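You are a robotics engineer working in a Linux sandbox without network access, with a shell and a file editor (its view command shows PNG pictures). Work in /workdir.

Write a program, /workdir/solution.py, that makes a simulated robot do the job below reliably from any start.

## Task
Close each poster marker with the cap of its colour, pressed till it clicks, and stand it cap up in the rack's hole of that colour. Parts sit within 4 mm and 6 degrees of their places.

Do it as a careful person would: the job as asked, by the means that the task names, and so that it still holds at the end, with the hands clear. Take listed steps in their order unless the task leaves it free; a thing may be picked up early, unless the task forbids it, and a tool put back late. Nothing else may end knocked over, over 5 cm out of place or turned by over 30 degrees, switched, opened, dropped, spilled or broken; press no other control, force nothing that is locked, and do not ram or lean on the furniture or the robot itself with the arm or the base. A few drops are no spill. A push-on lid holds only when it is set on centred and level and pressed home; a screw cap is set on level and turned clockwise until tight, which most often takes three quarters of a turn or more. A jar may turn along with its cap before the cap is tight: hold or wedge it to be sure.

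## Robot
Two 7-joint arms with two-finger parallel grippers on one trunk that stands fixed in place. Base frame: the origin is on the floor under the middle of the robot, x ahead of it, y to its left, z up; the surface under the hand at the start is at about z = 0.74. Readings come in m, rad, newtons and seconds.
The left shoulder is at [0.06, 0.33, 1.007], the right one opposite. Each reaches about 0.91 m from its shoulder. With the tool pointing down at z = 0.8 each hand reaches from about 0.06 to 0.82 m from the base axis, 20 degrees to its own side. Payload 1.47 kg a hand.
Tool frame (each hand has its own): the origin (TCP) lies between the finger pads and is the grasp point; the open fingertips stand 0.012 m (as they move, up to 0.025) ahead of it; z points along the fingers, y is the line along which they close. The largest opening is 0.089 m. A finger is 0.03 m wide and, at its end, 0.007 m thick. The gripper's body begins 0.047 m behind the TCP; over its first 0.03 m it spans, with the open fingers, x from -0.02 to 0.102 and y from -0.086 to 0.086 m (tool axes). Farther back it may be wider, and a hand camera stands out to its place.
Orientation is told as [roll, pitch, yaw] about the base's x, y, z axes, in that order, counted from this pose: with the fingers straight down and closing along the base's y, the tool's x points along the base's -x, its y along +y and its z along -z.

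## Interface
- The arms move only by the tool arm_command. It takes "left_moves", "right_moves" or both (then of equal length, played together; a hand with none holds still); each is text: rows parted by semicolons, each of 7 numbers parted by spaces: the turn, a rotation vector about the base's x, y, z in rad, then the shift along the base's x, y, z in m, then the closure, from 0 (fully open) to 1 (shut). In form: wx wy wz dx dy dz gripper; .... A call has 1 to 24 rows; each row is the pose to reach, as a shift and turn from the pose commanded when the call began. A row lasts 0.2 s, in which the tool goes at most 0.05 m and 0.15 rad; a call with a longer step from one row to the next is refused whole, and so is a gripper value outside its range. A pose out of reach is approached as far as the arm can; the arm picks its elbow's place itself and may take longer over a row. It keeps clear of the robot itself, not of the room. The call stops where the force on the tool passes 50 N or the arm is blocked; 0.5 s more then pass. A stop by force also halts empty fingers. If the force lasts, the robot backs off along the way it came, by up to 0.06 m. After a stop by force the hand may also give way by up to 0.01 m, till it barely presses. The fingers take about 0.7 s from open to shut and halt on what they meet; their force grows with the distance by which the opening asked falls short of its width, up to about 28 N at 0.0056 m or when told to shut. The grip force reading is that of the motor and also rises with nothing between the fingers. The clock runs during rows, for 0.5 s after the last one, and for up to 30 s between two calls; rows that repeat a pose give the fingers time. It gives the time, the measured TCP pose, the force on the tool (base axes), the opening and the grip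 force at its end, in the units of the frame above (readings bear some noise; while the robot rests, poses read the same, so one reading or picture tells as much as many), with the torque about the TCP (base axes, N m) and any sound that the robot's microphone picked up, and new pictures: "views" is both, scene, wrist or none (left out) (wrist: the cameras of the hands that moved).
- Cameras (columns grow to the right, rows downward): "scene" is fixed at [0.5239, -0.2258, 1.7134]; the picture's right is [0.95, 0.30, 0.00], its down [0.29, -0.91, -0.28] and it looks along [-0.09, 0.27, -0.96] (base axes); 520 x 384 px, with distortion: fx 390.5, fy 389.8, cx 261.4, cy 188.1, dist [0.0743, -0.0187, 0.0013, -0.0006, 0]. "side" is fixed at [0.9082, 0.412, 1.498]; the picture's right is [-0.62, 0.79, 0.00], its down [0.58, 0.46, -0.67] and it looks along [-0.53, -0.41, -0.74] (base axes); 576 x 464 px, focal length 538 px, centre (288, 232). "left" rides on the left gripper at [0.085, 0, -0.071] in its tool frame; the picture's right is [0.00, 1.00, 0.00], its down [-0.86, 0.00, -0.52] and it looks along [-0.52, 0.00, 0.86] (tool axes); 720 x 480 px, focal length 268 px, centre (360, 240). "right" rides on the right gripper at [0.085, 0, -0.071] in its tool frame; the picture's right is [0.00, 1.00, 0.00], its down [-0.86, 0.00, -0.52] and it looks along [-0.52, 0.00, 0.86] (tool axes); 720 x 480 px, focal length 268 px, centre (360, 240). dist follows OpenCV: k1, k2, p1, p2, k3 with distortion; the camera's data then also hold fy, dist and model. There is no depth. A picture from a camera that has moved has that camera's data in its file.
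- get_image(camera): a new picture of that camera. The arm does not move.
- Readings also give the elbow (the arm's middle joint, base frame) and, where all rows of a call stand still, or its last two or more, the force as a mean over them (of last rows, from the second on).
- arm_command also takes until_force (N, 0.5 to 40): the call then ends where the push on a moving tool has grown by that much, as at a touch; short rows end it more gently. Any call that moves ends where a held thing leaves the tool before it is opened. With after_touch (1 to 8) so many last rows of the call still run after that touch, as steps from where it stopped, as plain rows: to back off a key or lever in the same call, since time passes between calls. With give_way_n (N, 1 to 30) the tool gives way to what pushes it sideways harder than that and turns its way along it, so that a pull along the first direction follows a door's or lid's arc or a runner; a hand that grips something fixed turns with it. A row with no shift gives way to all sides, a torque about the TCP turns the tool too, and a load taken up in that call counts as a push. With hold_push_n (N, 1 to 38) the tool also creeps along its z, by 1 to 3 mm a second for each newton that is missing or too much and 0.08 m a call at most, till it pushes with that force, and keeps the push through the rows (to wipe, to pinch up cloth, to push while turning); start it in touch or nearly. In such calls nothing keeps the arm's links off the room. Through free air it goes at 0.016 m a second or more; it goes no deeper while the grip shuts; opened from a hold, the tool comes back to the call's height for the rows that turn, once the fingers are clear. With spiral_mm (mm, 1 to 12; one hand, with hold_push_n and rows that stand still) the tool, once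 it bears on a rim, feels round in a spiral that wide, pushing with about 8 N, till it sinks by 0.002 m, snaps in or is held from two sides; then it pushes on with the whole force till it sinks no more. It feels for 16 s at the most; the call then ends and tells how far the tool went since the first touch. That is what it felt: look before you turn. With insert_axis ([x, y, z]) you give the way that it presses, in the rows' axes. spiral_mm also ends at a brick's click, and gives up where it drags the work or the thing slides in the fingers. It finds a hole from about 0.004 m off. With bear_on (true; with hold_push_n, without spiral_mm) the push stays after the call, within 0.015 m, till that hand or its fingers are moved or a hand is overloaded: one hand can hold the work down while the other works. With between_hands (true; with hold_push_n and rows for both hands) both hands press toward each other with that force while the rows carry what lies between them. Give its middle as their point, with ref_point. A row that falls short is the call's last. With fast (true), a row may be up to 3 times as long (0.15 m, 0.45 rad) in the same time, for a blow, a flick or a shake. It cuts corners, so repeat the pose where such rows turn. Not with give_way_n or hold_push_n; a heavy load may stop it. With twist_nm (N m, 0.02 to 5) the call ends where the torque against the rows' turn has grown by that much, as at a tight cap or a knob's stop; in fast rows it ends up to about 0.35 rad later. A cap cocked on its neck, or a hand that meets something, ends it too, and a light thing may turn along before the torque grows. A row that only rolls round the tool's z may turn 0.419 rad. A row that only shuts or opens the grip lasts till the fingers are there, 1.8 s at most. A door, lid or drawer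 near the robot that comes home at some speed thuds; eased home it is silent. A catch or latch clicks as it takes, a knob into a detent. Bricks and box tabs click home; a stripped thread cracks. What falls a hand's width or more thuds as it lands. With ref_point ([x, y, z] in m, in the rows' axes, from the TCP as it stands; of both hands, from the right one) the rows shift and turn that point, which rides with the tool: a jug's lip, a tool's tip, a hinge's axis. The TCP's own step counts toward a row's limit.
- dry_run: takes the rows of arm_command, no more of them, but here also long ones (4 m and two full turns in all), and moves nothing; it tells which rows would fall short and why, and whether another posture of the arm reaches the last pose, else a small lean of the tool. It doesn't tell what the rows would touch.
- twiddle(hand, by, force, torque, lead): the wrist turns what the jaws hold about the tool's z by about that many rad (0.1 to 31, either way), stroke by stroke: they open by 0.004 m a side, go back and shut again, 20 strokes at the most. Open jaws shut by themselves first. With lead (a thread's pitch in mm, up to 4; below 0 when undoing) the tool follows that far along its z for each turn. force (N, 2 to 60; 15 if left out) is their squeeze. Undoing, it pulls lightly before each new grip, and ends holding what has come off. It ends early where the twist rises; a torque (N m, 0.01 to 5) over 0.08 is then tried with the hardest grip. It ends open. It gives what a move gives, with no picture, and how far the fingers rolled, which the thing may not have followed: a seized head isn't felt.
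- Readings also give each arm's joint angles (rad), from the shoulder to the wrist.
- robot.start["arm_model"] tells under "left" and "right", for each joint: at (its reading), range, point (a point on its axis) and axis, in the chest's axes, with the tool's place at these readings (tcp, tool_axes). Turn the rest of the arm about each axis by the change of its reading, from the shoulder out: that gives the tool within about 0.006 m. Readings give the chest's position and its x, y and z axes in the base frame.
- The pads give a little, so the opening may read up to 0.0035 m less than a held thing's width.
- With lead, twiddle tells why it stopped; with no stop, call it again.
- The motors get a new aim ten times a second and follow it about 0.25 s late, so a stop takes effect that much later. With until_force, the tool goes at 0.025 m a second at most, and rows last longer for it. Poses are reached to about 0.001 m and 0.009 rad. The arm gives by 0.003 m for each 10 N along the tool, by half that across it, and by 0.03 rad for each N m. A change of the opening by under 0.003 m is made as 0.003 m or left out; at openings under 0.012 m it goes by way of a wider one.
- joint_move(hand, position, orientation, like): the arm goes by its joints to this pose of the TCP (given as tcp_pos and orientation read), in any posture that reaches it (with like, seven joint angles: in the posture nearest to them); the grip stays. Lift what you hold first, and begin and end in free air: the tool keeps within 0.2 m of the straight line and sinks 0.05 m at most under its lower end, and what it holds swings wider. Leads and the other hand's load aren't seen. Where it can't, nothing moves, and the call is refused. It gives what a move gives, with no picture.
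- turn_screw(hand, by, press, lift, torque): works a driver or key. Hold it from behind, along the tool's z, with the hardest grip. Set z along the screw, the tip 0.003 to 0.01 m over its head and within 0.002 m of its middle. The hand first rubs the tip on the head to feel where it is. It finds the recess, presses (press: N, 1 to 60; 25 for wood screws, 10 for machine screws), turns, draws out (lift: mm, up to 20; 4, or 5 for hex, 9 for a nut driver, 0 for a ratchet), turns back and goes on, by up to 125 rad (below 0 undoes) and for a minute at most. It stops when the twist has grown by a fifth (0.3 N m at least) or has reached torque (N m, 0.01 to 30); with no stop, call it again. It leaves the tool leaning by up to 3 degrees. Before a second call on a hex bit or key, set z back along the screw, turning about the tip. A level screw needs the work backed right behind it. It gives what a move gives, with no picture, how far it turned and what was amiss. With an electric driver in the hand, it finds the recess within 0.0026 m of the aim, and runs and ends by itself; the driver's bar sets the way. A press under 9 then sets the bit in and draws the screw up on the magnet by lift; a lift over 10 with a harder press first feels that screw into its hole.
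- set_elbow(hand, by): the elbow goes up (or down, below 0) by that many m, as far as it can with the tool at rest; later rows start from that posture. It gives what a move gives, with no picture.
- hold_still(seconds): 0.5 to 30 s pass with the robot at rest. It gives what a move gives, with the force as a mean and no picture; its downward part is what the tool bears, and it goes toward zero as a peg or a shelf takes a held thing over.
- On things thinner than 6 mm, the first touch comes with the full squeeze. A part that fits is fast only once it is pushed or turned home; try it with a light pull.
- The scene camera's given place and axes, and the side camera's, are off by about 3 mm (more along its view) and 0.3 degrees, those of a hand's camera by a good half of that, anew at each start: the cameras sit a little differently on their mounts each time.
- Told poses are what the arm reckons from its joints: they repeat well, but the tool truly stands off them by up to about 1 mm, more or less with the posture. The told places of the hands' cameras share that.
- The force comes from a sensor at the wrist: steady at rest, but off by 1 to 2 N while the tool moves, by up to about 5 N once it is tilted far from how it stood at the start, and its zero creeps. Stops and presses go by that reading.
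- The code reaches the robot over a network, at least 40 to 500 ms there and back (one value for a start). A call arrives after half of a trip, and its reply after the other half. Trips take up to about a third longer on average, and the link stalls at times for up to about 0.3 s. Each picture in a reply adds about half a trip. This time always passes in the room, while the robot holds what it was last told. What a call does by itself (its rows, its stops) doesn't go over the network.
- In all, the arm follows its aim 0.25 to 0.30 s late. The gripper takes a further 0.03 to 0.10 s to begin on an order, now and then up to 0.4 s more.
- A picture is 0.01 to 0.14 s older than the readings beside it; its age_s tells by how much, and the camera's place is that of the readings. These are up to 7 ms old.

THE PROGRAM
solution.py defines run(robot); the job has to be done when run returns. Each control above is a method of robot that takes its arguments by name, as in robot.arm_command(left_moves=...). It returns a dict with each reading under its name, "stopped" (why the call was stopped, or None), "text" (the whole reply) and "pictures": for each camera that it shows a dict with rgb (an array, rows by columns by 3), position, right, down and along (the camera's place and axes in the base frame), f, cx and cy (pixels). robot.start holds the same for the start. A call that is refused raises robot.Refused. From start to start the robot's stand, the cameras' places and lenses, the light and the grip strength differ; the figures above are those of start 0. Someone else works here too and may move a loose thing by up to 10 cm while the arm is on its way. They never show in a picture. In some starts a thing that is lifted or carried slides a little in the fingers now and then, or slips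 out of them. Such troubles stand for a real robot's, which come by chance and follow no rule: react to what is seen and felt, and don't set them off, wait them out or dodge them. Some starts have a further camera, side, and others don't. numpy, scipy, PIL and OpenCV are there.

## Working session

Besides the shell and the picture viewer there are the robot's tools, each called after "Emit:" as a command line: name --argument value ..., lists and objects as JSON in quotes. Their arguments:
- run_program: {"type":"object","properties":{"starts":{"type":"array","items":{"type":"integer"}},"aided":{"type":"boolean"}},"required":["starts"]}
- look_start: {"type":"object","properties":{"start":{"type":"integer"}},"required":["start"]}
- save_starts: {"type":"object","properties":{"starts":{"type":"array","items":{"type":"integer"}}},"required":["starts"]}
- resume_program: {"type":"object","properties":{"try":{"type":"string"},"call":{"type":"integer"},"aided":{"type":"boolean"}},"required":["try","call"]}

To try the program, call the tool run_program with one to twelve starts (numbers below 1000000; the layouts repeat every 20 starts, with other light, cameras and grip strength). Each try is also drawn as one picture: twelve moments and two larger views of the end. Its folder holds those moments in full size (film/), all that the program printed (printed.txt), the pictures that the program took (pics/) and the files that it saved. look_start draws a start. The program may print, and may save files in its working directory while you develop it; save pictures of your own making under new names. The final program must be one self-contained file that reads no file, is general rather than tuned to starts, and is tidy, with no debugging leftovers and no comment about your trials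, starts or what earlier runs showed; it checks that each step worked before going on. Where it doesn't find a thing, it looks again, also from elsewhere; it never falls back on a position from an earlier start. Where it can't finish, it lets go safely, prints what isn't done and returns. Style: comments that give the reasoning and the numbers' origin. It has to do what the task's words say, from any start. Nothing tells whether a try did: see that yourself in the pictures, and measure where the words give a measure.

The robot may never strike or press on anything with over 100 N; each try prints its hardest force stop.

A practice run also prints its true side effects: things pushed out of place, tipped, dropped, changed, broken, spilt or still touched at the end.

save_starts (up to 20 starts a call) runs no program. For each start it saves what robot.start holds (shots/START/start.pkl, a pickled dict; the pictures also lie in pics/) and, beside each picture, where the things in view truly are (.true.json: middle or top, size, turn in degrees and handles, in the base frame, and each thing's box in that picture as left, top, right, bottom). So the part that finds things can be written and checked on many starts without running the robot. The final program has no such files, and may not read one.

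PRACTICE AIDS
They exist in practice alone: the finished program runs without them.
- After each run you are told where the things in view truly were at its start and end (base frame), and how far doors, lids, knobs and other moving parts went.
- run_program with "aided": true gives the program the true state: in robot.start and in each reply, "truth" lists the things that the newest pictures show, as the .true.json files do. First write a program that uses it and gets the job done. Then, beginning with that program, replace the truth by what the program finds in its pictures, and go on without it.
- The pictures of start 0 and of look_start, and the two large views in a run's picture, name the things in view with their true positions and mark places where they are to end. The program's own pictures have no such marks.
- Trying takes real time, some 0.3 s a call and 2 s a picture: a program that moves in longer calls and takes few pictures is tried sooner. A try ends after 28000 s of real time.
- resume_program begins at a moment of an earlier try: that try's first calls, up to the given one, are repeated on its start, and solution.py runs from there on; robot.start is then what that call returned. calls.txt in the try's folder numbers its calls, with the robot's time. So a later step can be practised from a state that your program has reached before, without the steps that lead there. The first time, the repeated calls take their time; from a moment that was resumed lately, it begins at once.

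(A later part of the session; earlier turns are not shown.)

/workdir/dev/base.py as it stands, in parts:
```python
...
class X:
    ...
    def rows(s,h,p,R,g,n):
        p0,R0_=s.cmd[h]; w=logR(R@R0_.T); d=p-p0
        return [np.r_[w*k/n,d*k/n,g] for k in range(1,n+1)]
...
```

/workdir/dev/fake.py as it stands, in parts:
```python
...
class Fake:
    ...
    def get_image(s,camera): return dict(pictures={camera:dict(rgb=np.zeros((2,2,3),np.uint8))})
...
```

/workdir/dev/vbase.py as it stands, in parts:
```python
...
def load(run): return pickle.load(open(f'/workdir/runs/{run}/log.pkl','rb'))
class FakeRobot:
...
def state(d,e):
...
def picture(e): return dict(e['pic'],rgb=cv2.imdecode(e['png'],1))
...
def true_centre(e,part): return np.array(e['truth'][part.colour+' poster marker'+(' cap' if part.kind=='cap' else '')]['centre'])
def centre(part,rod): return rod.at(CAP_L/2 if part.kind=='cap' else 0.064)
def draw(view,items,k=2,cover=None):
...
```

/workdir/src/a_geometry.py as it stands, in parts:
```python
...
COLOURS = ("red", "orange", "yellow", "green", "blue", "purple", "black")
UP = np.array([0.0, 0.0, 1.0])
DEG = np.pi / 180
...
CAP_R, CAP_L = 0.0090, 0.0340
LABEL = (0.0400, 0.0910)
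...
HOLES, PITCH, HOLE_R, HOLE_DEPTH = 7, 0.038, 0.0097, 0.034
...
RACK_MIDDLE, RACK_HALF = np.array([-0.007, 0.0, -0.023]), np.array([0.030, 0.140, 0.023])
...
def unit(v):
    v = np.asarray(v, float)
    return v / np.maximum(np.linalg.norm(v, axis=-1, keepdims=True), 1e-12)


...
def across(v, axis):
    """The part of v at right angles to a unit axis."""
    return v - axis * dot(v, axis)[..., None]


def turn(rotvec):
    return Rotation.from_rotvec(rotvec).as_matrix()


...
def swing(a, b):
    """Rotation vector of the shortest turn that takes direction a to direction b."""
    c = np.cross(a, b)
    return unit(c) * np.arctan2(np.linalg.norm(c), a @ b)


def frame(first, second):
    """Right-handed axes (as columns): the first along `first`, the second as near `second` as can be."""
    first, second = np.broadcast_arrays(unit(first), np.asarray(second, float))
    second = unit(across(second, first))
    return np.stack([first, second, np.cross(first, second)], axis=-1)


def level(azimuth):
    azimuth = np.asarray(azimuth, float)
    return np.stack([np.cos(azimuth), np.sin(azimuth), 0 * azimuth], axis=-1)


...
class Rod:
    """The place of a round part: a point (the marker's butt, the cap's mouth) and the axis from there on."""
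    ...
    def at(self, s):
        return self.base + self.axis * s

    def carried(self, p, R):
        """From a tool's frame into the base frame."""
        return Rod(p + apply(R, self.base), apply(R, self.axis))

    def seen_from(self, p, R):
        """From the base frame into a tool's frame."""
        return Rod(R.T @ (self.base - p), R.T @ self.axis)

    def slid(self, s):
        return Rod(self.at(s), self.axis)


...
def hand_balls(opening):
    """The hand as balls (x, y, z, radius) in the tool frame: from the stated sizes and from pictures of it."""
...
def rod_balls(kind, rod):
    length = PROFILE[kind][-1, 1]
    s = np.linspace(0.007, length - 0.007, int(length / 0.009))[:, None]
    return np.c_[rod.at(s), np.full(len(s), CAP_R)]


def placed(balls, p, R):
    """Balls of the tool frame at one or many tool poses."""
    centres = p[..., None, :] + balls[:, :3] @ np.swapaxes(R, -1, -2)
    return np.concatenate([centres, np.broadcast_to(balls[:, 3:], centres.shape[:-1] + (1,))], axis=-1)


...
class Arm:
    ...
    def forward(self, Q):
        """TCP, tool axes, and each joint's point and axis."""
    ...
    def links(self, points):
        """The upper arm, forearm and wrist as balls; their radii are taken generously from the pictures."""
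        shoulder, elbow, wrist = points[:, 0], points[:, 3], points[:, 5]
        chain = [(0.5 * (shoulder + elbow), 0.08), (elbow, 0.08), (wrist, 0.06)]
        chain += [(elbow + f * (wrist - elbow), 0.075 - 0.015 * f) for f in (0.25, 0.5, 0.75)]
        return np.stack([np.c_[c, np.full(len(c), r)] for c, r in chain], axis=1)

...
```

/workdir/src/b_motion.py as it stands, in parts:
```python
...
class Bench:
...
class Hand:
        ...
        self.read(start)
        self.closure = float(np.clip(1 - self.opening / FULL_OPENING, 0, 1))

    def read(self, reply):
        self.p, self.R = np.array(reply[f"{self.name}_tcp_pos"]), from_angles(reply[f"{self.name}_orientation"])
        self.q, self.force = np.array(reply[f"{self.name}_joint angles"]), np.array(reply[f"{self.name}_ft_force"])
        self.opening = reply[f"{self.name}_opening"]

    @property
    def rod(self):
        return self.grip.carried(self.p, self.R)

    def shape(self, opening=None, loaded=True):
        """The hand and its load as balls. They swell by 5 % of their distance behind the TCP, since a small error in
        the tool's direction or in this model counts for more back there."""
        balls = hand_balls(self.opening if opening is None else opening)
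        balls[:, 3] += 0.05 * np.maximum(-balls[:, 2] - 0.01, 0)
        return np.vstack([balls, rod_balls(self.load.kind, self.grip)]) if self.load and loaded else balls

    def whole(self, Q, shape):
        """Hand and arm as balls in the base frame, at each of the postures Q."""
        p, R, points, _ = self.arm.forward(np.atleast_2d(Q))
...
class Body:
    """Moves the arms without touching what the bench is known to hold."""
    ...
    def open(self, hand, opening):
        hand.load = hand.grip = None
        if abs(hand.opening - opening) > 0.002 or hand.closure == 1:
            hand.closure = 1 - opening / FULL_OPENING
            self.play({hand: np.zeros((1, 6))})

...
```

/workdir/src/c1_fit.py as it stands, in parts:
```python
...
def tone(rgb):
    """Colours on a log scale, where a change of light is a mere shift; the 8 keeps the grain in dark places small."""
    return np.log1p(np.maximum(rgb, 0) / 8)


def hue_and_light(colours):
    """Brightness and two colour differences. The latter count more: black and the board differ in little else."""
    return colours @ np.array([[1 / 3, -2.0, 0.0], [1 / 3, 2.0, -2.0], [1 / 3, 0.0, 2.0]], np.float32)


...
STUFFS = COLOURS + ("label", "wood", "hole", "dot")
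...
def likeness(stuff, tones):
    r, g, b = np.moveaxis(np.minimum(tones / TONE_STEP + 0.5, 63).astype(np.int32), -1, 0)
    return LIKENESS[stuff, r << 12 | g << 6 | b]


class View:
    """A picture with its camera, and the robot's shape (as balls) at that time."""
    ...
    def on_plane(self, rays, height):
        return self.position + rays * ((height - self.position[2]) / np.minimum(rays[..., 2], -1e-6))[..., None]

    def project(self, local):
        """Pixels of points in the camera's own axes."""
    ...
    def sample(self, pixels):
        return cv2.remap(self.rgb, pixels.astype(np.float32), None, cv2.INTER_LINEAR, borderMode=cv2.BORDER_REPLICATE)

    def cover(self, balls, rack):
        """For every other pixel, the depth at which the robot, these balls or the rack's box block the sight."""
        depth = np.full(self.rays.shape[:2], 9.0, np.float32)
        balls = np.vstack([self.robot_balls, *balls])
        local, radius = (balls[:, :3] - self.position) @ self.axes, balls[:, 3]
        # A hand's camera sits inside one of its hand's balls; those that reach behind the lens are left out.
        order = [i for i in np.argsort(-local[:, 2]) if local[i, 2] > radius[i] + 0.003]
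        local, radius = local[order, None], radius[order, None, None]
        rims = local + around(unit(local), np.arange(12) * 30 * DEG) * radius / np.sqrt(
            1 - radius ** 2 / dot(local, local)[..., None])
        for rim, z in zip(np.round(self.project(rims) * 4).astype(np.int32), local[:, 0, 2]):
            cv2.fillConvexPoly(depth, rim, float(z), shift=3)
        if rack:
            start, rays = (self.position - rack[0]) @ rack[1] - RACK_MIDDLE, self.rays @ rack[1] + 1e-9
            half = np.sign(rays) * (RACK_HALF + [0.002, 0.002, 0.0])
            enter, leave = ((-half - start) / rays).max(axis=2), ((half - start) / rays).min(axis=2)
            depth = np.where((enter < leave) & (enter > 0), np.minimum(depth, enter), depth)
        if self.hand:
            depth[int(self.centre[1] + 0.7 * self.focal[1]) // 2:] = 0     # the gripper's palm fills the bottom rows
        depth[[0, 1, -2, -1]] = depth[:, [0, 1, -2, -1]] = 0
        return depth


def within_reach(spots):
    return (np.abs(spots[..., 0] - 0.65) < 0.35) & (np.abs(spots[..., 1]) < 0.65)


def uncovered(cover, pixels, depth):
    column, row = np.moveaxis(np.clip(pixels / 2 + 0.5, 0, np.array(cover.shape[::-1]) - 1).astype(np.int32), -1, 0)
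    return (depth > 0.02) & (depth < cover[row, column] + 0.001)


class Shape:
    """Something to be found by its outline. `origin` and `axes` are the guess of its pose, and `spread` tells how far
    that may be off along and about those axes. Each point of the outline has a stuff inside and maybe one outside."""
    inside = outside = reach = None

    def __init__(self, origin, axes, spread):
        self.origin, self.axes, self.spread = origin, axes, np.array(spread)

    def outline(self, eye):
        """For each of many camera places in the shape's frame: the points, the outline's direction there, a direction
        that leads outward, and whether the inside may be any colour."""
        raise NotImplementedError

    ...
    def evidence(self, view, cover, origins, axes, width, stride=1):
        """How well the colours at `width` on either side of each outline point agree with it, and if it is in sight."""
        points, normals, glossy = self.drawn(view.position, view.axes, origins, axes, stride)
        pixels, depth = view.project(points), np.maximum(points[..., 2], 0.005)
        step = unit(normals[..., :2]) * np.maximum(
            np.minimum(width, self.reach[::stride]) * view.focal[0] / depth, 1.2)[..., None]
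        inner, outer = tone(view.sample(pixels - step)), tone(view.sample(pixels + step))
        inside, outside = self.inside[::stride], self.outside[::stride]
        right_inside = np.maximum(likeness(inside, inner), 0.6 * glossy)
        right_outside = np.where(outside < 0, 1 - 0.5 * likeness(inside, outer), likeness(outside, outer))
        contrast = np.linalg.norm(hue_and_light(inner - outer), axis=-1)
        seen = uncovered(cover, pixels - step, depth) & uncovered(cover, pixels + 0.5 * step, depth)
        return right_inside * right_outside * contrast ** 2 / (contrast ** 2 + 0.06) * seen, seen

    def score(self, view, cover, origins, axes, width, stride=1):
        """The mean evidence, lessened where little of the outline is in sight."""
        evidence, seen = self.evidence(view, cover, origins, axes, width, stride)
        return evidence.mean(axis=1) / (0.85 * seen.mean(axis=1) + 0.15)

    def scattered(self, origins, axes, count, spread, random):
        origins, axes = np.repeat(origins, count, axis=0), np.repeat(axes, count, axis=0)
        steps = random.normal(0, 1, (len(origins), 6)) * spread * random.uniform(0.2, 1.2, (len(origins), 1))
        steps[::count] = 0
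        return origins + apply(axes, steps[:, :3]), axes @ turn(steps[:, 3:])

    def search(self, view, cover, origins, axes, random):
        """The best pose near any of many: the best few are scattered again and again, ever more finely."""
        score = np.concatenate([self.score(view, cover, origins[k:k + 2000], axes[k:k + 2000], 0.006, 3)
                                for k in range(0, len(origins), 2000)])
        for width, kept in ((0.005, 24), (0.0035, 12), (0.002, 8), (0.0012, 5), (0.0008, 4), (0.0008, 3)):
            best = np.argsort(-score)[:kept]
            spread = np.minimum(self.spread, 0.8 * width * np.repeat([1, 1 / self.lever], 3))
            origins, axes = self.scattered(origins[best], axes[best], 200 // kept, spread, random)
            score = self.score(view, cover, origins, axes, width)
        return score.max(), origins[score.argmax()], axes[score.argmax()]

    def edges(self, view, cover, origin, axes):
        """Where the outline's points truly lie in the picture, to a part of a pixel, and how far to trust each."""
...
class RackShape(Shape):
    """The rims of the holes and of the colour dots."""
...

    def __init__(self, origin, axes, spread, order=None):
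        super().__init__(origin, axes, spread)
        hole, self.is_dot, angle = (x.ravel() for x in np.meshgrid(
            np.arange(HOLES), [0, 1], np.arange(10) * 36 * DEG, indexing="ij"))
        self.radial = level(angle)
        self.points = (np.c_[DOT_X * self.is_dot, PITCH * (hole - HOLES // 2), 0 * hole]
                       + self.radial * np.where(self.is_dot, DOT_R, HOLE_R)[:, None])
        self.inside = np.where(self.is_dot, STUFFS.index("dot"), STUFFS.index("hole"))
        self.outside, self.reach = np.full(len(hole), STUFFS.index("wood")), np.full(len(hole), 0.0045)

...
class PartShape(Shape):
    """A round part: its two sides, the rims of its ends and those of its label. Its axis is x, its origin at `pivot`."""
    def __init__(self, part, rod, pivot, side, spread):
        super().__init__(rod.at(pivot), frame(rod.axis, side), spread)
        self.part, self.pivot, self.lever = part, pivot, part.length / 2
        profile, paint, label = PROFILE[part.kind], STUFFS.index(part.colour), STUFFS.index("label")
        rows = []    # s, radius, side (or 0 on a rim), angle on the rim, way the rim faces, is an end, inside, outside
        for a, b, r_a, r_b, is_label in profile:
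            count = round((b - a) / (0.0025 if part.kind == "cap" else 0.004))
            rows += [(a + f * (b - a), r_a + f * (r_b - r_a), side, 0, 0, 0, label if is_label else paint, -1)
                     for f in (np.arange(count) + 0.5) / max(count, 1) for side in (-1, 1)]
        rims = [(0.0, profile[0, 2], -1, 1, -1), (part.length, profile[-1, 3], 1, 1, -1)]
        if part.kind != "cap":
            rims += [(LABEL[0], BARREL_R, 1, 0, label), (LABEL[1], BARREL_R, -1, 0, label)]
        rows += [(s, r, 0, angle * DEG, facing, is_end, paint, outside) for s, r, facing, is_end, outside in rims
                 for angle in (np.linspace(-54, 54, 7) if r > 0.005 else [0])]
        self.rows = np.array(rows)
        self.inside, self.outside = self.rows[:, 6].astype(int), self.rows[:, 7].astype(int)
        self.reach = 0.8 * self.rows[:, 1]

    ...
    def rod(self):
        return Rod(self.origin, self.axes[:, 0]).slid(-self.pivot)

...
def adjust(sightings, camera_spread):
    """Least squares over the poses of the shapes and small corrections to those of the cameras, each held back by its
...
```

View /tmp/m.png

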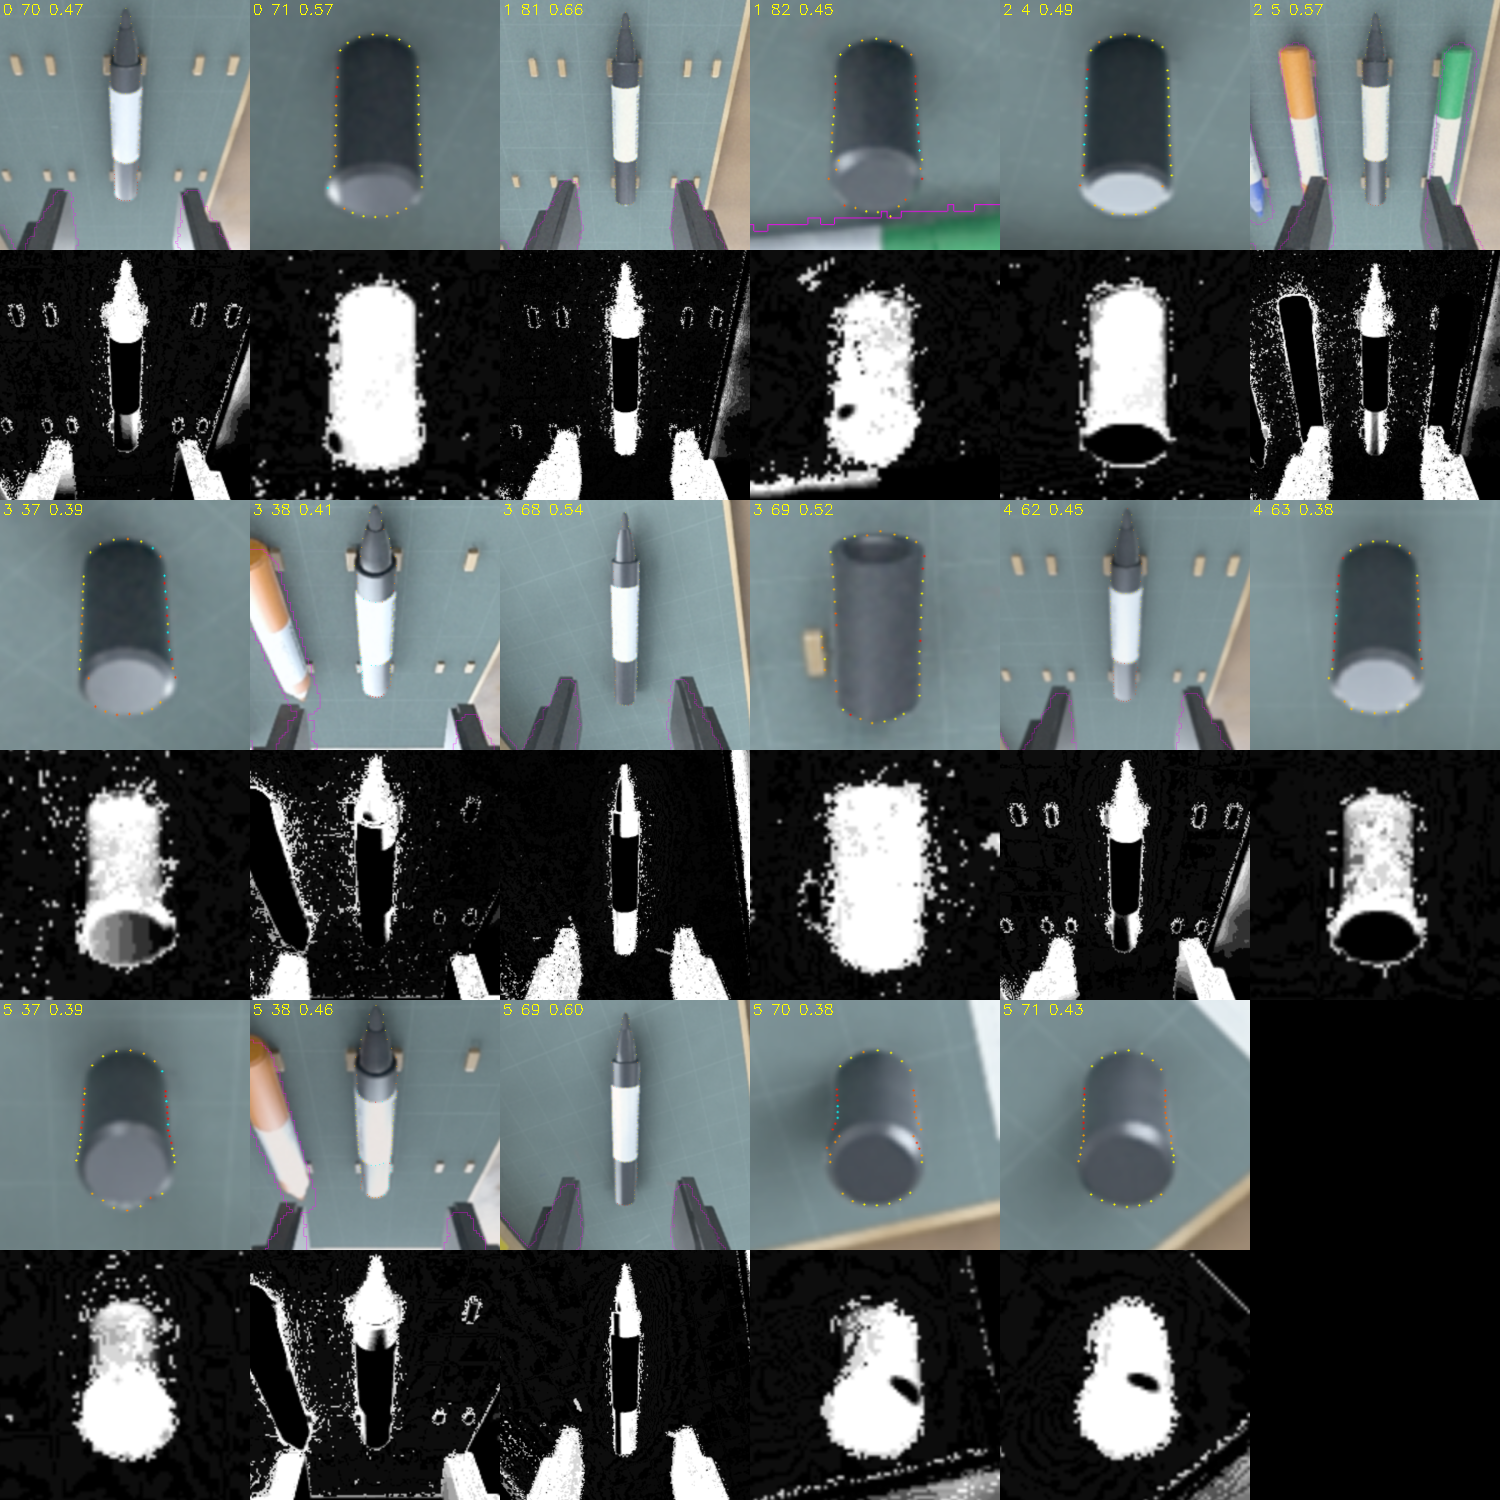

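```bash
cd /workdir && python3 - <<'E'
import re
s=open('src/c1_fit.py').read()
s=s.replace('''        for rim, z in zip(np.round(self.project(rims) * 4).astype(np.int32), local[:, 0, 2]):''','''        for rim, z in zip(np.round(self.project(rims) * 4).astype(np.int32), local[:, 0, 2] - 0.7 * radius[:, 0, 0]):''')
old=s[s.index("        step = unit(normals[..., :2]) * np.maximum(\n"):s.index("    def score(self, view")]
new='''        outward, scale = unit(normals[..., :2]), view.focal[0] / depth[..., None]
        deep = np.maximum(self.reach[::stride, None] * scale, 1.2)
        step = outward * np.clip(width * scale, 1.2, deep)
        # The rim of a glossy part mirrors what is round it, so its colour is also taken from further in.
        core, inner, outer = (tone(view.sample(pixels + offset)) for offset in (-outward * deep, -step, step))
        inside, outside = self.inside[::stride], self.outside[::stride]
        right_inside = np.maximum(np.maximum(likeness(inside, inner), 0.9 * likeness(inside, core)), 0.6 * glossy)
        right_outside = np.where(outside < 0, 1 - 0.5 * likeness(inside, outer), likeness(outside, outer))
        contrast = np.sum(hue_and_light(inner - outer) ** 2, axis=-1)
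        seen = uncovered(cover, pixels - step, depth) & uncovered(cover, pixels + 0.5 * step, depth)
        return right_inside * right_outside * contrast / (contrast + 0.05) * seen, seen

'''
s=s.replace(old,new)
s=s.replace('''        return score.max(), origins[score.argmax()], axes[score.argmax()]
''','''        origin, axes = origins[score.argmax()], axes[score.argmax()]
        return Match(self.score(view, cover, origin[None], axes[None], 0.002)[0], origin, axes)
''')
s=s.replace('''class Shape:
''','''Match = namedtuple("Match", "score origin axes")


class Shape:
''')
s=s.replace("self.reach = 0.8 * self.rows[:, 1]","self.reach = 0.6 * self.rows[:, 1]")
s=s.replace("def __init__(self, origin, axes, spread, order=None):","def __init__(self, origin, axes, spread):")
open('src/c1_fit.py','w').write(s)
E
cat > src/c2_eyes.py <<'E'


# ------------------------------------------------------------------------------------------------------ finding things

def spread_of(millimetres, degrees):
    return np.r_[np.array(millimetres) * 0.001, np.array(degrees) * DEG] + 1e-5


# How far a guess may be off, along and about a shape's axes. For a part these are its axis, a direction that is level
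# or the one in which the fingers close, and the third.
CAMERA_SPREAD = spread_of((1.7, 1.7, 2.2), (0.2, 0.2, 0.2))     # a good half of the 3 mm and 0.3 degrees stated
RACK_SPREAD = spread_of((8, 8, 2), (0.15, 0.15, 4))
UPRIGHT = spread_of((1, 8, 8), (0, 0.3, 0.3))
LYING = spread_of((8, 8, 1), (0, 0.3, 10))
LEANING = spread_of((10, 10, 10), (0, 10, 10))
HELD = spread_of((4, 0.5, 2.5), (0, 4, 0.5))


class Eyes:
    def __init__(self, body, bench):
        self.body, self.bench, self.random = body, bench, body.random

    def view(self, camera, picture):
        hands = self.body.hands
        balls = [placed(hand_balls(hand.opening), hand.p, hand.R) for hand in hands]
        balls += [hand.arm.links(hand.arm.forward(hand.q[None])[2])[0] for hand in hands]
        return View(picture, next((hand for hand in hands if hand.name == camera), None), np.vstack(balls))

    def look(self, hand):
        camera = hand.name if hand else "scene"
        return self.view(camera, self.body.robot.get_image(camera=camera)["pictures"][camera])

    def cover(self, view, part):
        """What hides a part (or, with None, the rack) in a view."""
        rods = [(other, other.rod) for other in self.bench.parts.values() if other.rod]
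        rods += [(hand.load, hand.rod) for hand in self.body.hands if hand.load]
        return view.cover([rod_balls(other.kind, rod) for other, rod in rods if other is not part],
                          part and self.bench.rack)

    def sight(self, shape, view, reach=None):
        """Look for a shape near its guess. Returns the score, and the sighting for `adjust`."""
        cover = self.cover(view, shape.part)
        reach = 1.5 * shape.spread if reach is None else reach
        guesses = shape.scattered(shape.origin[None], shape.axes[None], 1000, reach, self.random)
        match = shape.search(view, cover, *guesses, reach, self.random)
        return match.score, (shape, view, *shape.edges(view, cover, match.origin, match.axes))

    def seeds(self, view, cover, stuff, height, count):
        """Random points at a height where the picture shows spots or strips of a stuff."""
        like = likeness(STUFFS.index(stuff), tone(view.rgb[::2, ::2]))
        spots = view.on_plane(view.rays, height)
        width = max(int(0.025 * view.focal[0] / max(view.position[2] - height, 0.05)), 3)
        weight = np.maximum(cv2.blur(like, (3, 3)) - cv2.blur(like, (width, width)) - 0.1, 0) ** 2
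        weight = (weight * within_reach(spots) * ((spots - view.position) @ view.axes[:, 2] < cover)).ravel() + 1e-12
        return spots.reshape(-1, 3)[self.random.choice(len(weight), count, p=weight / weight.sum())]

    def seek_rack(self, view, count=8000):
        cover = self.cover(view, None)
        shape = RackShape(None, None, RACK_SPREAD)
        axes = turn(UP * self.random.uniform(-np.pi, np.pi, (count, 1)))
        origins = self.seeds(view, cover, "hole", self.bench.floor + 2 * RACK_HALF[2], count)
        origins -= axes[:, :, 1] * PITCH * self.random.integers(-3, 4, (count, 1))
        return shape.search(view, cover, origins, axes, RACK_SPREAD * [1, 1, 0, 0, 0, 1], self.random)

    def seek(self, part, view, count=4000):
        """The best match for a part, anywhere on the bench: (score, rod)."""
        cover, random, found = self.cover(view, part), self.random, []
        for spread in (LYING, UPRIGHT) if part.kind == "cap" else (LYING,):
            if spread is UPRIGHT:
                origins = self.seeds(view, cover, part.colour, self.bench.floor + CAP_L / 2, count // 4)
                axes = frame(np.tile(UP, (len(origins), 1)), level(0.0))
            else:
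                heading = random.uniform(0, 2 * np.pi, count)
                axes = frame(level(heading), level(heading + np.pi / 2))
                origins = self.seeds(view, cover, part.colour, self.bench.floor + part.radius, count)
                if part.kind != "cap":
                    origins += axes[:, :, 0] * (part.length / 2 - random.uniform(0, LABEL[0], (count, 1)))
            shape = PartShape(part, Rod(origins[0], UP), part.length / 2, level(0.0), spread)
            match = shape.search(view, cover, origins, axes, spread * (spread > 0.002) * (spread != 0.3 * DEG + 1e-5), random)
            found.append((match.score, Rod(match.origin, match.axes[:, 0]).slid(-part.length / 2)))
        return max(found, key=lambda pair: pair[0])
E
python3 - <<'E'
s=open('/workdir/src/c1_fit.py').read()
s=s.replace("def search(self, view, cover, origins, axes, random):","def search(self, view, cover, origins, axes, freedom, random):")
s=s.replace("spread = np.minimum(self.spread, 0.8 * width","spread = np.minimum(freedom, 0.8 * width")
s=s.replace("    inside = outside = reach = None\n","    part = inside = outside = reach = lever = None\n")
open('/workdir/src/c1_fit.py','w').write(s)
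E
cat > dev/t_start.py <<'E'
exec(open('/workdir/dev/vbase.py').read())
import json
for n in map(int,sys.argv[1:]):
    d=pickle.load(open(f'/workdir/shots/{n}/start.pkl','rb')); tr={}
    for f in glob.glob(f'/workdir/shots/{n}/pics/*.true.json'):
        j=json.load(open(f)); j=j if isinstance(j,list) else j.get('things',j)
        for t in j: tr[t['name']]=t
    for cam,pic in d['pictures'].items():
        bench=Bench(); body=Body(FakeRobot(d),bench); eyes=Eyes(body,bench); t0=time.time()
        v=eyes.view(cam,pic); m=eyes.seek_rack(v); out='%d %-5s rack %.2f '%(n,cam,m.score)
        if 'marker rack' in tr:
            c=np.array(tr['marker rack']['centre'])+[.0062,0,.023]; out+='%3.0f,%4.0f |'%(np.linalg.norm(m.origin-c)*1e3,np.degrees(np.arctan2(m.axes[1,0],m.axes[0,0]))); bench.rack=(c,np.eye(3))
        for kind in ('marker','cap'):
            for col in COLOURS:
                p=bench.parts[col,kind]; sc,rod=eyes.seek(p,v); name=col+' poster marker'+(' cap' if kind=='cap' else '')
                if name not in tr: out+='  ?%2d'%(sc*100); continue
                ax=UP if kind=='cap' else level(0.)*(-1 if col in('purple','black') else 1)
                ok=np.linalg.norm(centre(p,rod)-tr[name]['centre'])<0.012 and rod.axis@ax>.9
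                out+=' %s%2d'%(' ' if ok else 'X',min(sc*100,99))
                p.rod=Rod(np.array(tr[name]['centre'])-ax*p.length/2,ax)
            out+=' |'
        print(out,'%.1fs'%(time.time()-t0))
E
python3 dev/t_start.py 0 1 2 3 4 5 6 7 8 9
```

```text
0 scene rack 0.67  40,  -0 |  92  77  91  87  80  92  73 |  97  96  97  92  94  96 X78 | 1.4s
0 right rack 0.64  40,  -0 |  77  68  72  78  75  81  66 |  97  92  97  90  92  96  61 | 1.4s
0 left  rack 0.74   2,  -0 |  90  77  88  79  81  92  69 |  97 X96  97  94  93  96  69 | 1.4s
0 side  rack 0.85   2,  -0 |  92  89  89  90  84  89  70 |  98  97  98  96  93  97  70 | 1.4s
1 scene rack 0.88   3,  -0 |  92  81  92  88  89  95  77 |  97  97  97  95  90  96  58 | 1.4s
1 right rack 0.33  40,   2 |  63  64  61  77  70  74  69 |  98  86 X87  96  95 X97  67 | 1.4s
1 left  rack 0.52  39,   0 |  79  62  76  68  70  88  64 | X98 X96 X94  95  95  97 X70 | 1.4s
1 side  rack 0.81   3,   0 |  83  76  83  80  84  80  58 | X97 X97  98  97  96 X96 X74 | 1.4s
2 scene rack 0.82   2,   0 |  88  77  88  83  84  87  65 |  97  96  97  92  89  96  59 | 1.4s
2 right rack 0.55   2,  -0 |  73  69  68  82  82  83  70 |  97  79  92  97  95  96 X76 | 1.4s
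2 left  rack 0.34 114,   3 |  82  48  80  61  63  86 X47 | X97 X96 X68  96  95  93 X73 | 1.4s
2 side  rack 0.89   6,   0 |  91  82  89  85  91  91  76 |  98  96  97  96  95  97  69 | 1.3s
3 scene rack 0.86   91  81  91  87  85  94  71 |  97  97  97  93  92  97  65 | 1.4s
3 right rack 0.30   74  54  56  75  73  81  64 |  96  73  85  95  87 X96 X68 | 1.3s
3 left  rack 0.36   89  63  82  73  76  92  64 |  97  87  86  96  96  96  73 | 1.3s
3 side  rack 0.84   88  83  85  86  82  85  64 |  97  95  96  96  95  97  70 | 1.3s
4 scene rack 0.83   8,   0 |  91  86  90  89  87  89  71 |  97  94  97  93  91  96 X63 | 1.5s
4 right rack 0.31   9,  -1 |  68  65  64  79  79  78  68 |  97  80  94  97  95  96 X65 | 1.4s
4 left  rack 0.37  77,   1 |  76  55  76  60  63  80  47 |  96 X91  94  94  93  94 X71 | 1.5s
4 side  rack 0.88   2,  -0 |  92  85  91  89  91  93  74 |  98  97  98  97  96 X97 X79 | 1.4s
5 scene rack 0.84   5,  -0 |  95  89  94  92  90  94  75 |  97  95  97  93  86  96  66 | 1.5s
5 right rack 0.75   2,  -0 |  81  78  77  85  84  87  73 |  98  95  98  97  96  97 X75 | 1.4s
5 left  rack 0.67   1,   0 |  81  70  81  73  73  88  69 |  97 X96  97 X96  95  96 X72 | 1.4s
5 side  rack 0.87   2,   0 |  90  85  88  89  88  89  71 |  98  97  98  97  96  98 X73 | 1.4s
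6 scene rack 0.83   85  77  84  85  85  85  69 |  97  92  96  93  92  96  60 | 1.4s
6 right rack 0.19  X47  45 X47  64  60 X49  56 |  82  71 X66  86  80 X94 X74 | 1.3s
6 left  rack 0.40   83  59  81  68  72  89  62 | X98 X96 X96  96  96  97  75 | 1.3s
6 side  rack 0.88   91  84  88  89  90  90  75 |  98  96  98  96  96  97  73 | 1.3s
7 scene rack 0.88   7,  -0 |  92  80  92  88  86  92  75 |  97  96  97  95  94  96 X69 | 1.5s
7 right rack 0.76   3,  -0 |  73  72  72  82  82  82  68 |  98  94  97  95  96  97  61 | 1.5s
7 left  rack 0.60  36,   0 | X30  77  83  78  81  72  68 |  97 X97 X97  97  96  97  73 | 1.5s
7 side  rack 0.76  38,  -0 |  90  83  88  90  89  89  69 | X98 X96  98  95  96  98  72 | 1.4s
8 scene rack 0.85   3,   0 |  86  79  87  85  84  84  65 |  97  95  97  93  92  96  59 | 1.5s
8 right rack 0.46  40,  -0 |  56  56  57  74  63  76 X48 |  87  77  83  87  87 X93 X73 | 1.5s
8 left  rack 0.60   3,   1 |  77  49  78  61  64  84  53 |  94 X93  84 X95 X96  91 X73 | 1.4s
8 side  rack 0.73  38,   0 |  87  76  87  79  89  91  71 | X97  91 X97  96  95 X97  61 | 1.4s
9 scene rack 0.84   89  79  88  84  83  87  66 |  97  94  96 X84 X89  96 X59 | 1.4s
9 right rack 0.45   58  61  58  71  71  69  59 | X96  84 X90  94  95  96 X75 | 1.3s
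9 left  rack 0.29   69  39  68  58  54  76 X49 |  96 X61 X95 X95  93  96 X74 | 1.3s
9 side  rack 0.85   89  82  86  82  87  87  66 |  98  96  97  96 X93  97  67 | 1.3s
```

```bash
cd /workdir && cat >> src/c2_eyes.py <<'E'

    def held_shape(self, hand):
        """The fingers keep a part in the plane between them; within it the part may have slid and turned."""
        grip = Rod(hand.grip.base * [1, 0, 1], hand.grip.axis * [1, 0, 1])
        return PartShape(hand.load, grip.carried(hand.p, hand.R), hand.held_at, hand.R[:, 1], HELD)

    def measure_held(self, views, rack=False):
        shapes = {hand: self.held_shape(hand) for hand in self.body.hands if hand.load}
        sightings, self.scores = [], []
        for view in views:
            for hand, shape in shapes.items():
                score, sighting = self.sight(shape, view, 1.5 * HELD + spread_of((0, 2, 0), (0, 0, 1)))
                self.scores.append(score)
                if score > 0.2:
                    sightings.append(sighting)
            if rack:
                shape = RackShape(*self.bench.rack, RACK_SPREAD)
                score, sighting = self.sight(shape, view)
                self.scores.append(score)
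                sightings.append(sighting)
        self.sightings = sightings
        self.x = adjust(sightings, CAMERA_SPREAD)
        if rack:
            self.bench.rack = shape.origin, shape.axes
        for hand, shape in shapes.items():
            hand.grip = shape.rod.seen_from(hand.p, hand.R)
E
python3 - <<'E'
s=open('/workdir/src/b_motion.py').read()
s=s.replace('''    def shape(self, opening=None''','''    @property
    def held_at(self):
        """How far along its load the hand holds it."""
        return (np.array([0.0, 0.0, 0.018]) - self.grip.base) @ self.grip.axis

    def shape(self, opening=None''')
open('/workdir/src/b_motion.py','w').write(s)
E
cat > dev/t_meet.py <<'E'
exec(open('/workdir/dev/vbase.py').read())
E1=[]
for run in sys.argv[1:]:
    d=load(run); L=d['log']
    for i,e in enumerate(L[:-1]):
        if not(e['tag'].endswith('put_cap_on') and e['camera']=='left' and L[i+1]['camera']=='right'): continue
        body,bench=state(d,e); eyes=Eyes(body,bench); V=[eyes.view(x['camera'],picture(x)) for x in L[i:i+2]]
        H,C=sorted(body.hands,key=lambda h:h.load.kind=='cap'); V.sort(key=lambda v:v.hand is C)
        m0,c0=H.rod,C.rod; tm,tc=true_centre(L[i+1],H.load),true_centre(L[i+1],C.load)
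        t0=time.time(); eyes.measure_held(V)
        m,c=H.rod,C.rod
        s=(c0.base-m0.base)@m0.axis
        nib=m.at(s)-(tm+m0.axis*(s-.064)); mouth=c.base-(tc-c0.axis*.017); rel=mouth-nib
        print(run,i,e['colour'][:4],'gap %3.0f'%((s-.128)*1e3),np.array(eyes.scores),'rel(yH,yC,ax)',np.array([rel@H.R[:,1],rel@C.R[:,1],rel@m0.axis])*1e3,'abs %.1f %.1f'%(np.linalg.norm(nib)*1e3,np.linalg.norm(mouth)*1e3),'ang %.1f %.1f'%tuple(np.degrees(np.linalg.norm(swing(a.axis,b.axis))) for a,b in((m,m0),(c,c0))))
        if s<.14: E1.append(np.linalg.norm(across(rel,m0.axis))*1e3)
        if os.environ.get('SHOW')==f'{run}:{i}':
            cv2.imwrite('/tmp/m.png',np.vstack([draw(v,[(px,w**.5) for sh,vv,px,w in eyes.sightings if vv is v],cover=eyes.cover(v,H.load))[:760] for v in V])[...,::-1])
print(np.percentile(E1,[50,90,100]))
E
python3 dev/t_meet.py 012_start2 012_start3 012_start4 012_start5
```

```text
012_start2 6 blac gap  28 [0.58 0.32 0.63 0.7 ] rel(yH,yC,ax) [ 1.88 -1.51  0.25] abs 1.6 2.1 ang 0.1 3.2
012_start2 8 blac gap   4 [0.57 0.42 0.71 0.56] rel(yH,yC,ax) [ 0.75  0.44 -2.58] abs 1.3 3.2 ang 0.1 2.0
012_start2 15 purp gap  29 [0.64 0.76 0.9  0.82] rel(yH,yC,ax) [-0.25  0.11  0.73] abs 2.4 1.7 ang 0.2 0.5
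012_start2 17 purp gap   4 [0.7  0.76 0.69 0.82] rel(yH,yC,ax) [-0.32  0.47  1.07] abs 2.6 1.5 ang 0.2 0.2
012_start2 19 purp gap   5 [0.72 0.78 0.84 0.8 ] rel(yH,yC,ax) [-0.6   0.92  1.04] abs 2.6 1.7 ang 0.2 0.8
012_start2 27 blue gap  29 [0.69 0.21 0.74 0.74] rel(yH,yC,ax) [-2.06  0.    0.25] abs 0.2 2.1 ang 0.3 0.9
012_start2 29 blue gap   4 [0.68 0.67 0.81 0.79] rel(yH,yC,ax) [0.12 0.42 0.06] abs 0.5 0.6 ang 0.3 0.5
012_start2 31 blue gap   6 [0.67 0.7  0.75 0.79] rel(yH,yC,ax) [-0.03  0.66  0.49] abs 0.7 0.4 ang 0.2 0.2
012_start2 38 gree gap  29 [0.72 0.   0.8  0.81] rel(yH,yC,ax) [-3.27 -0.31 -1.02] abs 1.0 4.3 ang 0.1 0.8
012_start2 40 gree gap   5 [0.71 0.79 0.78 0.78] rel(yH,yC,ax) [ 0.29 -1.17  0.35] abs 0.9 1.0 ang 0.1 0.1
012_start2 48 yell gap  29 [0.56 0.78 0.88 0.75] rel(yH,yC,ax) [0.58 0.97 0.38] abs 1.9 1.2 ang 0.6 0.3
012_start2 50 yell gap   6 [0.7  0.78 0.85 0.79] rel(yH,yC,ax) [-0.19  0.82  0.73] abs 1.8 0.8 ang 0.5 0.2
012_start2 52 yell gap   5 [0.74 0.8  0.75 0.8 ] rel(yH,yC,ax) [0.03 0.95 0.86] abs 1.9 0.7 ang 0.5 0.4
012_start2 54 yell gap   5 [0.71 0.8  0.76 0.77] rel(yH,yC,ax) [0.26 0.33 0.7 ] abs 1.8 1.0 ang 0.5 0.2
012_start2 63 oran gap  28 [0.76 0.   0.76 0.89] rel(yH,yC,ax) [ 2.19  1.36 -2.03] abs 1.2 2.3 ang 0.6 1.4
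012_start2 65 oran gap   4 [0.76 0.74 0.77 0.85] rel(yH,yC,ax) [ 0.96  1.25 -0.24] abs 1.6 0.7 ang 0.7 0.2
012_start2 74 red gap  29 [0.33 0.73 0.84 0.78] rel(yH,yC,ax) [-0.47 -0.18  0.58] abs 1.9 1.4 ang 0.2 0.3
012_start2 76 red gap   5 [0.7  0.75 0.72 0.8 ] rel(yH,yC,ax) [-0.88 -1.17  1.24] abs 2.0 0.9 ang 0.1 0.4
012_start2 78 red gap   5 [0.75 0.74 0.79 0.73] rel(yH,yC,ax) [-1.11  0.16  0.79] abs 1.4 1.4 ang 0.1 1.9
012_start3 6 blue gap  28 [0.64 0.64 0.8  0.79] rel(yH,yC,ax) [-0.12  0.02  0.92] abs 0.6 0.4 ang 0.2 1.2
012_start3 8 blue gap   6 [0.68 0.6  0.8  0.81] rel(yH,yC,ax) [1.83 0.14 2.38] abs 0.7 2.5 ang 0.3 0.5
012_start3 10 blue gap   4 [0.69 0.5  0.83 0.76] rel(yH,yC,ax) [-0.12  0.31  1.59] abs 0.5 1.1 ang 0.2 1.2
012_start3 17 purp gap  27 [0.62 0.73 0.85 0.79] rel(yH,yC,ax) [-0.38  0.61  1.16] abs 1.5 0.8 ang 0.0 0.3
012_start3 19 purp gap   4 [0.79 0.73 0.85 0.84] rel(yH,yC,ax) [-0.24 -0.7   1.11] abs 1.7 0.6 ang 0.1 1.0
012_start3 21 purp gap   5 [0.82 0.76 0.85 0.79] rel(yH,yC,ax) [-0.65 -0.54  1.36] abs 1.7 0.5 ang 0.3 0.3
012_start3 29 gree gap  29 [0.72 0.   0.77 0.85] rel(yH,yC,ax) [-5.61  1.16 -1.81] abs 0.9 5.6 ang 0.7 1.0
012_start3 31 gree gap   5 [0.73 0.49 0.79 0.85] rel(yH,yC,ax) [0.24 0.79 0.01] abs 0.8 1.0 ang 0.6 0.6
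012_start3 43 yell gap  28 [0.2  0.61 0.77 0.74] rel(yH,yC,ax) [-5.    1.74 -2.6 ] abs 2.6 6.9 ang 0.3 2.5
012_start3 45 yell gap   5 [0.57 0.59 0.72 0.7 ] rel(yH,yC,ax) [1.13 0.3  1.67] abs 2.3 0.7 ang 0.2 0.9
012_start3 52 oran gap  29 [0.74 0.19 0.8  0.8 ] rel(yH,yC,ax) [-3.37  0.44 -0.13] abs 0.9 2.5 ang 0.3 0.1
012_start3 54 oran gap   5 [0.74 0.51 0.82 0.82] rel(yH,yC,ax) [5.92 1.26 0.76] abs 1.2 6.6 ang 0.5 3.4
012_start3 61 red gap  29 [0.23 0.73 0.89 0.73] rel(yH,yC,ax) [ 10.37   0.73 -10.18] abs 1.7 13.0 ang 0.2 6.5
012_start3 63 red gap   5 [0.45 0.73 0.79 0.74] rel(yH,yC,ax) [ 0.69 -0.31  0.25] abs 0.8 0.7 ang 0.1 0.3
012_start3 70 blac gap  28 [0.16 0.57 0.77 0.62] rel(yH,yC,ax) [-0.41  0.51  2.02] abs 1.9 1.0 ang 0.2 0.3
012_start3 72 blac gap   5 [0.8  0.54 0.65 0.57] rel(yH,yC,ax) [ 0.17 -0.39  1.75] abs 1.9 0.5 ang 0.4 0.2
012_start4 6 yell gap  29 [0.52 0.57 0.93 0.69] rel(yH,yC,ax) [ 0.19  0.61 -0.1 ] abs 2.0 2.1 ang 0.1 0.5
012_start4 8 yell gap   5 [0.55 0.55 0.87 0.68] rel(yH,yC,ax) [-6.66  0.65 -0.28] abs 3.4 7.5 ang 0.1 4.1
012_start4 15 oran gap  28 [0.69 0.48 0.68 0.9 ] rel(yH,yC,ax) [-0.07 -1.37 -0.1 ] abs 1.4 0.9 ang 0.5 1.1
012_start4 17 oran gap   4 [0.68 0.58 0.7  0.84] rel(yH,yC,ax) [ 0.72 -0.12  0.08] abs 1.0 1.6 ang 0.3 3.8
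012_start4 25 gree gap  29 [0.77 0.   0.61 0.85] rel(yH,yC,ax) [-1.    0.61 -0.71] abs 0.5 1.0 ang 0.5 1.4
012_start4 27 gree gap   5 [0.75 0.72 0.59 0.89] rel(yH,yC,ax) [0.13 0.74 0.31] abs 0.9 0.3 ang 0.3 0.9
012_start4 29 gree gap   5 [0.7  0.72 0.6  0.9 ] rel(yH,yC,ax) [0.15 0.12 0.43] abs 1.0 0.7 ang 0.4 0.4
012_start4 37 red gap  28 [0.65 0.64 0.87 0.7 ] rel(yH,yC,ax) [-0.39  0.12  1.17] abs 2.4 1.3 ang 0.3 0.3
012_start4 39 red gap   4 [0.47 0.65 0.77 0.72] rel(yH,yC,ax) [-0.24 -0.47  1.54] abs 2.3 0.7 ang 0.2 0.7
012_start4 46 blue gap  28 [0.64 0.64 0.75 0.91] rel(yH,yC,ax) [-1.21 -0.4   0.61] abs 0.5 1.3 ang 0.4 0.4
012_start4 48 blue gap   6 [0.67 0.61 0.58 0.91] rel(yH,yC,ax) [-0.75 -0.19  0.15] abs 0.6 0.5 ang 0.3 0.7
012_start4 55 purp gap  26 [0.62 0.68 0.92 0.76] rel(yH,yC,ax) [ 0.23 -0.22  0.54] abs 2.5 1.9 ang 0.3 0.1
012_start4 57 purp gap   4 [0.72 0.69 0.83 0.76] rel(yH,yC,ax) [0.49 0.23 1.35] abs 2.8 1.5 ang 0.2 0.4
012_start4 64 blac gap  31 [0.6  0.37 0.6  0.61] rel(yH,yC,ax) [-3.07  0.46 -3.14] abs 1.1 4.3 ang 0.1 0.6
012_start4 66 blac gap   4 [0.57 0.49 0.63 0.55] rel(yH,yC,ax) [ 0.02 -0.95 -2.  ] abs 1.4 3.3 ang 0.5 3.6
012_start4 68 blac gap   5 [0.6  0.51 0.61 0.56] rel(yH,yC,ax) [ 0.4  -1.05 -1.84] abs 1.2 3.2 ang 0.4 2.2
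012_start5 6 blue gap  29 [0.68 0.38 0.78 0.84] rel(yH,yC,ax) [ 0.1  -0.23  1.04] abs 0.9 0.7 ang 0.1 0.4
012_start5 8 blue gap   4 [0.71 0.49 0.77 0.8 ] rel(yH,yC,ax) [ 0.25 -0.63  1.77] abs 1.2 1.6 ang 0.2 1.1
012_start5 15 purp gap  29 [0.1  0.74 0.83 0.77] rel(yH,yC,ax) [ 1.59  0.21 -0.85] abs 0.5 2.2 ang 0.3 3.5
012_start5 17 purp gap   5 [0.5  0.74 0.74 0.74] rel(yH,yC,ax) [ 0.05 -0.32  1.41] abs 1.6 0.7 ang 0.1 0.8
012_start5 19 purp gap   5 [0.45 0.73 0.78 0.78] rel(yH,yC,ax) [-0.3  -0.35  1.31] abs 1.4 0.4 ang 0.1 1.0
012_start5 28 gree gap  29 [0.71 0.   0.78 0.87] rel(yH,yC,ax) [-5.66 -1.94 -2.02] abs 1.7 5.8 ang 0.4 2.0
012_start5 30 gree gap   5 [0.71 0.74 0.77 0.81] rel(yH,yC,ax) [-0.35 -1.67  0.39] abs 1.3 0.7 ang 0.5 0.5
012_start5 32 gree gap   5 [0.71 0.76 0.79 0.83] rel(yH,yC,ax) [ 0.28 -0.84  0.13] abs 1.5 0.7 ang 0.5 0.6
012_start5 42 yell gap  28 [0.25 0.69 0.9  0.74] rel(yH,yC,ax) [-0.19 -0.27 -3.04] abs 1.9 2.0 ang 0.1 2.8
012_start5 44 yell gap   6 [0.79 0.65 0.78 0.72] rel(yH,yC,ax) [-0.91  0.65  0.65] abs 1.4 0.8 ang 0.0 0.9
012_start5 51 oran gap  27 [0.68 0.2  0.73 0.83] rel(yH,yC,ax) [-0.18 -0.26  1.23] abs 0.2 1.3 ang 0.4 0.7
012_start5 53 oran gap   5 [0.69 0.77 0.77 0.73] rel(yH,yC,ax) [ 0.59 -0.04  1.41] abs 0.4 1.6 ang 0.3 0.4
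012_start5 55 oran gap   5 [0.68 0.77 0.73 0.79] rel(yH,yC,ax) [ 1.66 -0.11  1.52] abs 0.7 2.2 ang 0.2 0.3
012_start5 62 red gap  29 [0.21 0.75 0.93 0.75] rel(yH,yC,ax) [-0.33 -1.29 -1.66] abs 1.7 0.8 ang 0.3 5.1
012_start5 64 red gap   5 [0.53 0.76 0.89 0.72] rel(yH,yC,ax) [0.39 0.33 0.89] abs 0.7 1.5 ang 0.1 1.7
012_start5 72 blac gap  28 [0.58 0.32 0.59 0.5 ] rel(yH,yC,ax) [-0.76 -1.24  1.89] abs 0.8 1.8 ang 0.4 0.1
012_start5 74 blac gap   5 [0.57 0.46 0.57 0.43] rel(yH,yC,ax) [-0.5  -2.08  1.7 ] abs 1.3 1.5 ang 0.5 0.2
[0.83 1.72 6.69]
```

```bash
cd /workdir && SHOW=012_start4:8 python3 dev/t_meet.py 012_start4 >/dev/null; cp /tmp/m.png /tmp/m1.png; SHOW=012_start3:54 python3 dev/t_meet.py 012_start3 > /dev/null; python3 -c "
import cv2,numpy as np
a,b=cv2.imread('/tmp/m1.png'),cv2.imread('/tmp/m.png')
cv2.imwrite('/tmp/m.png',np.hstack([a[:,380:1060],b[:,380:1060]]))"
```

```text
(no output)
```

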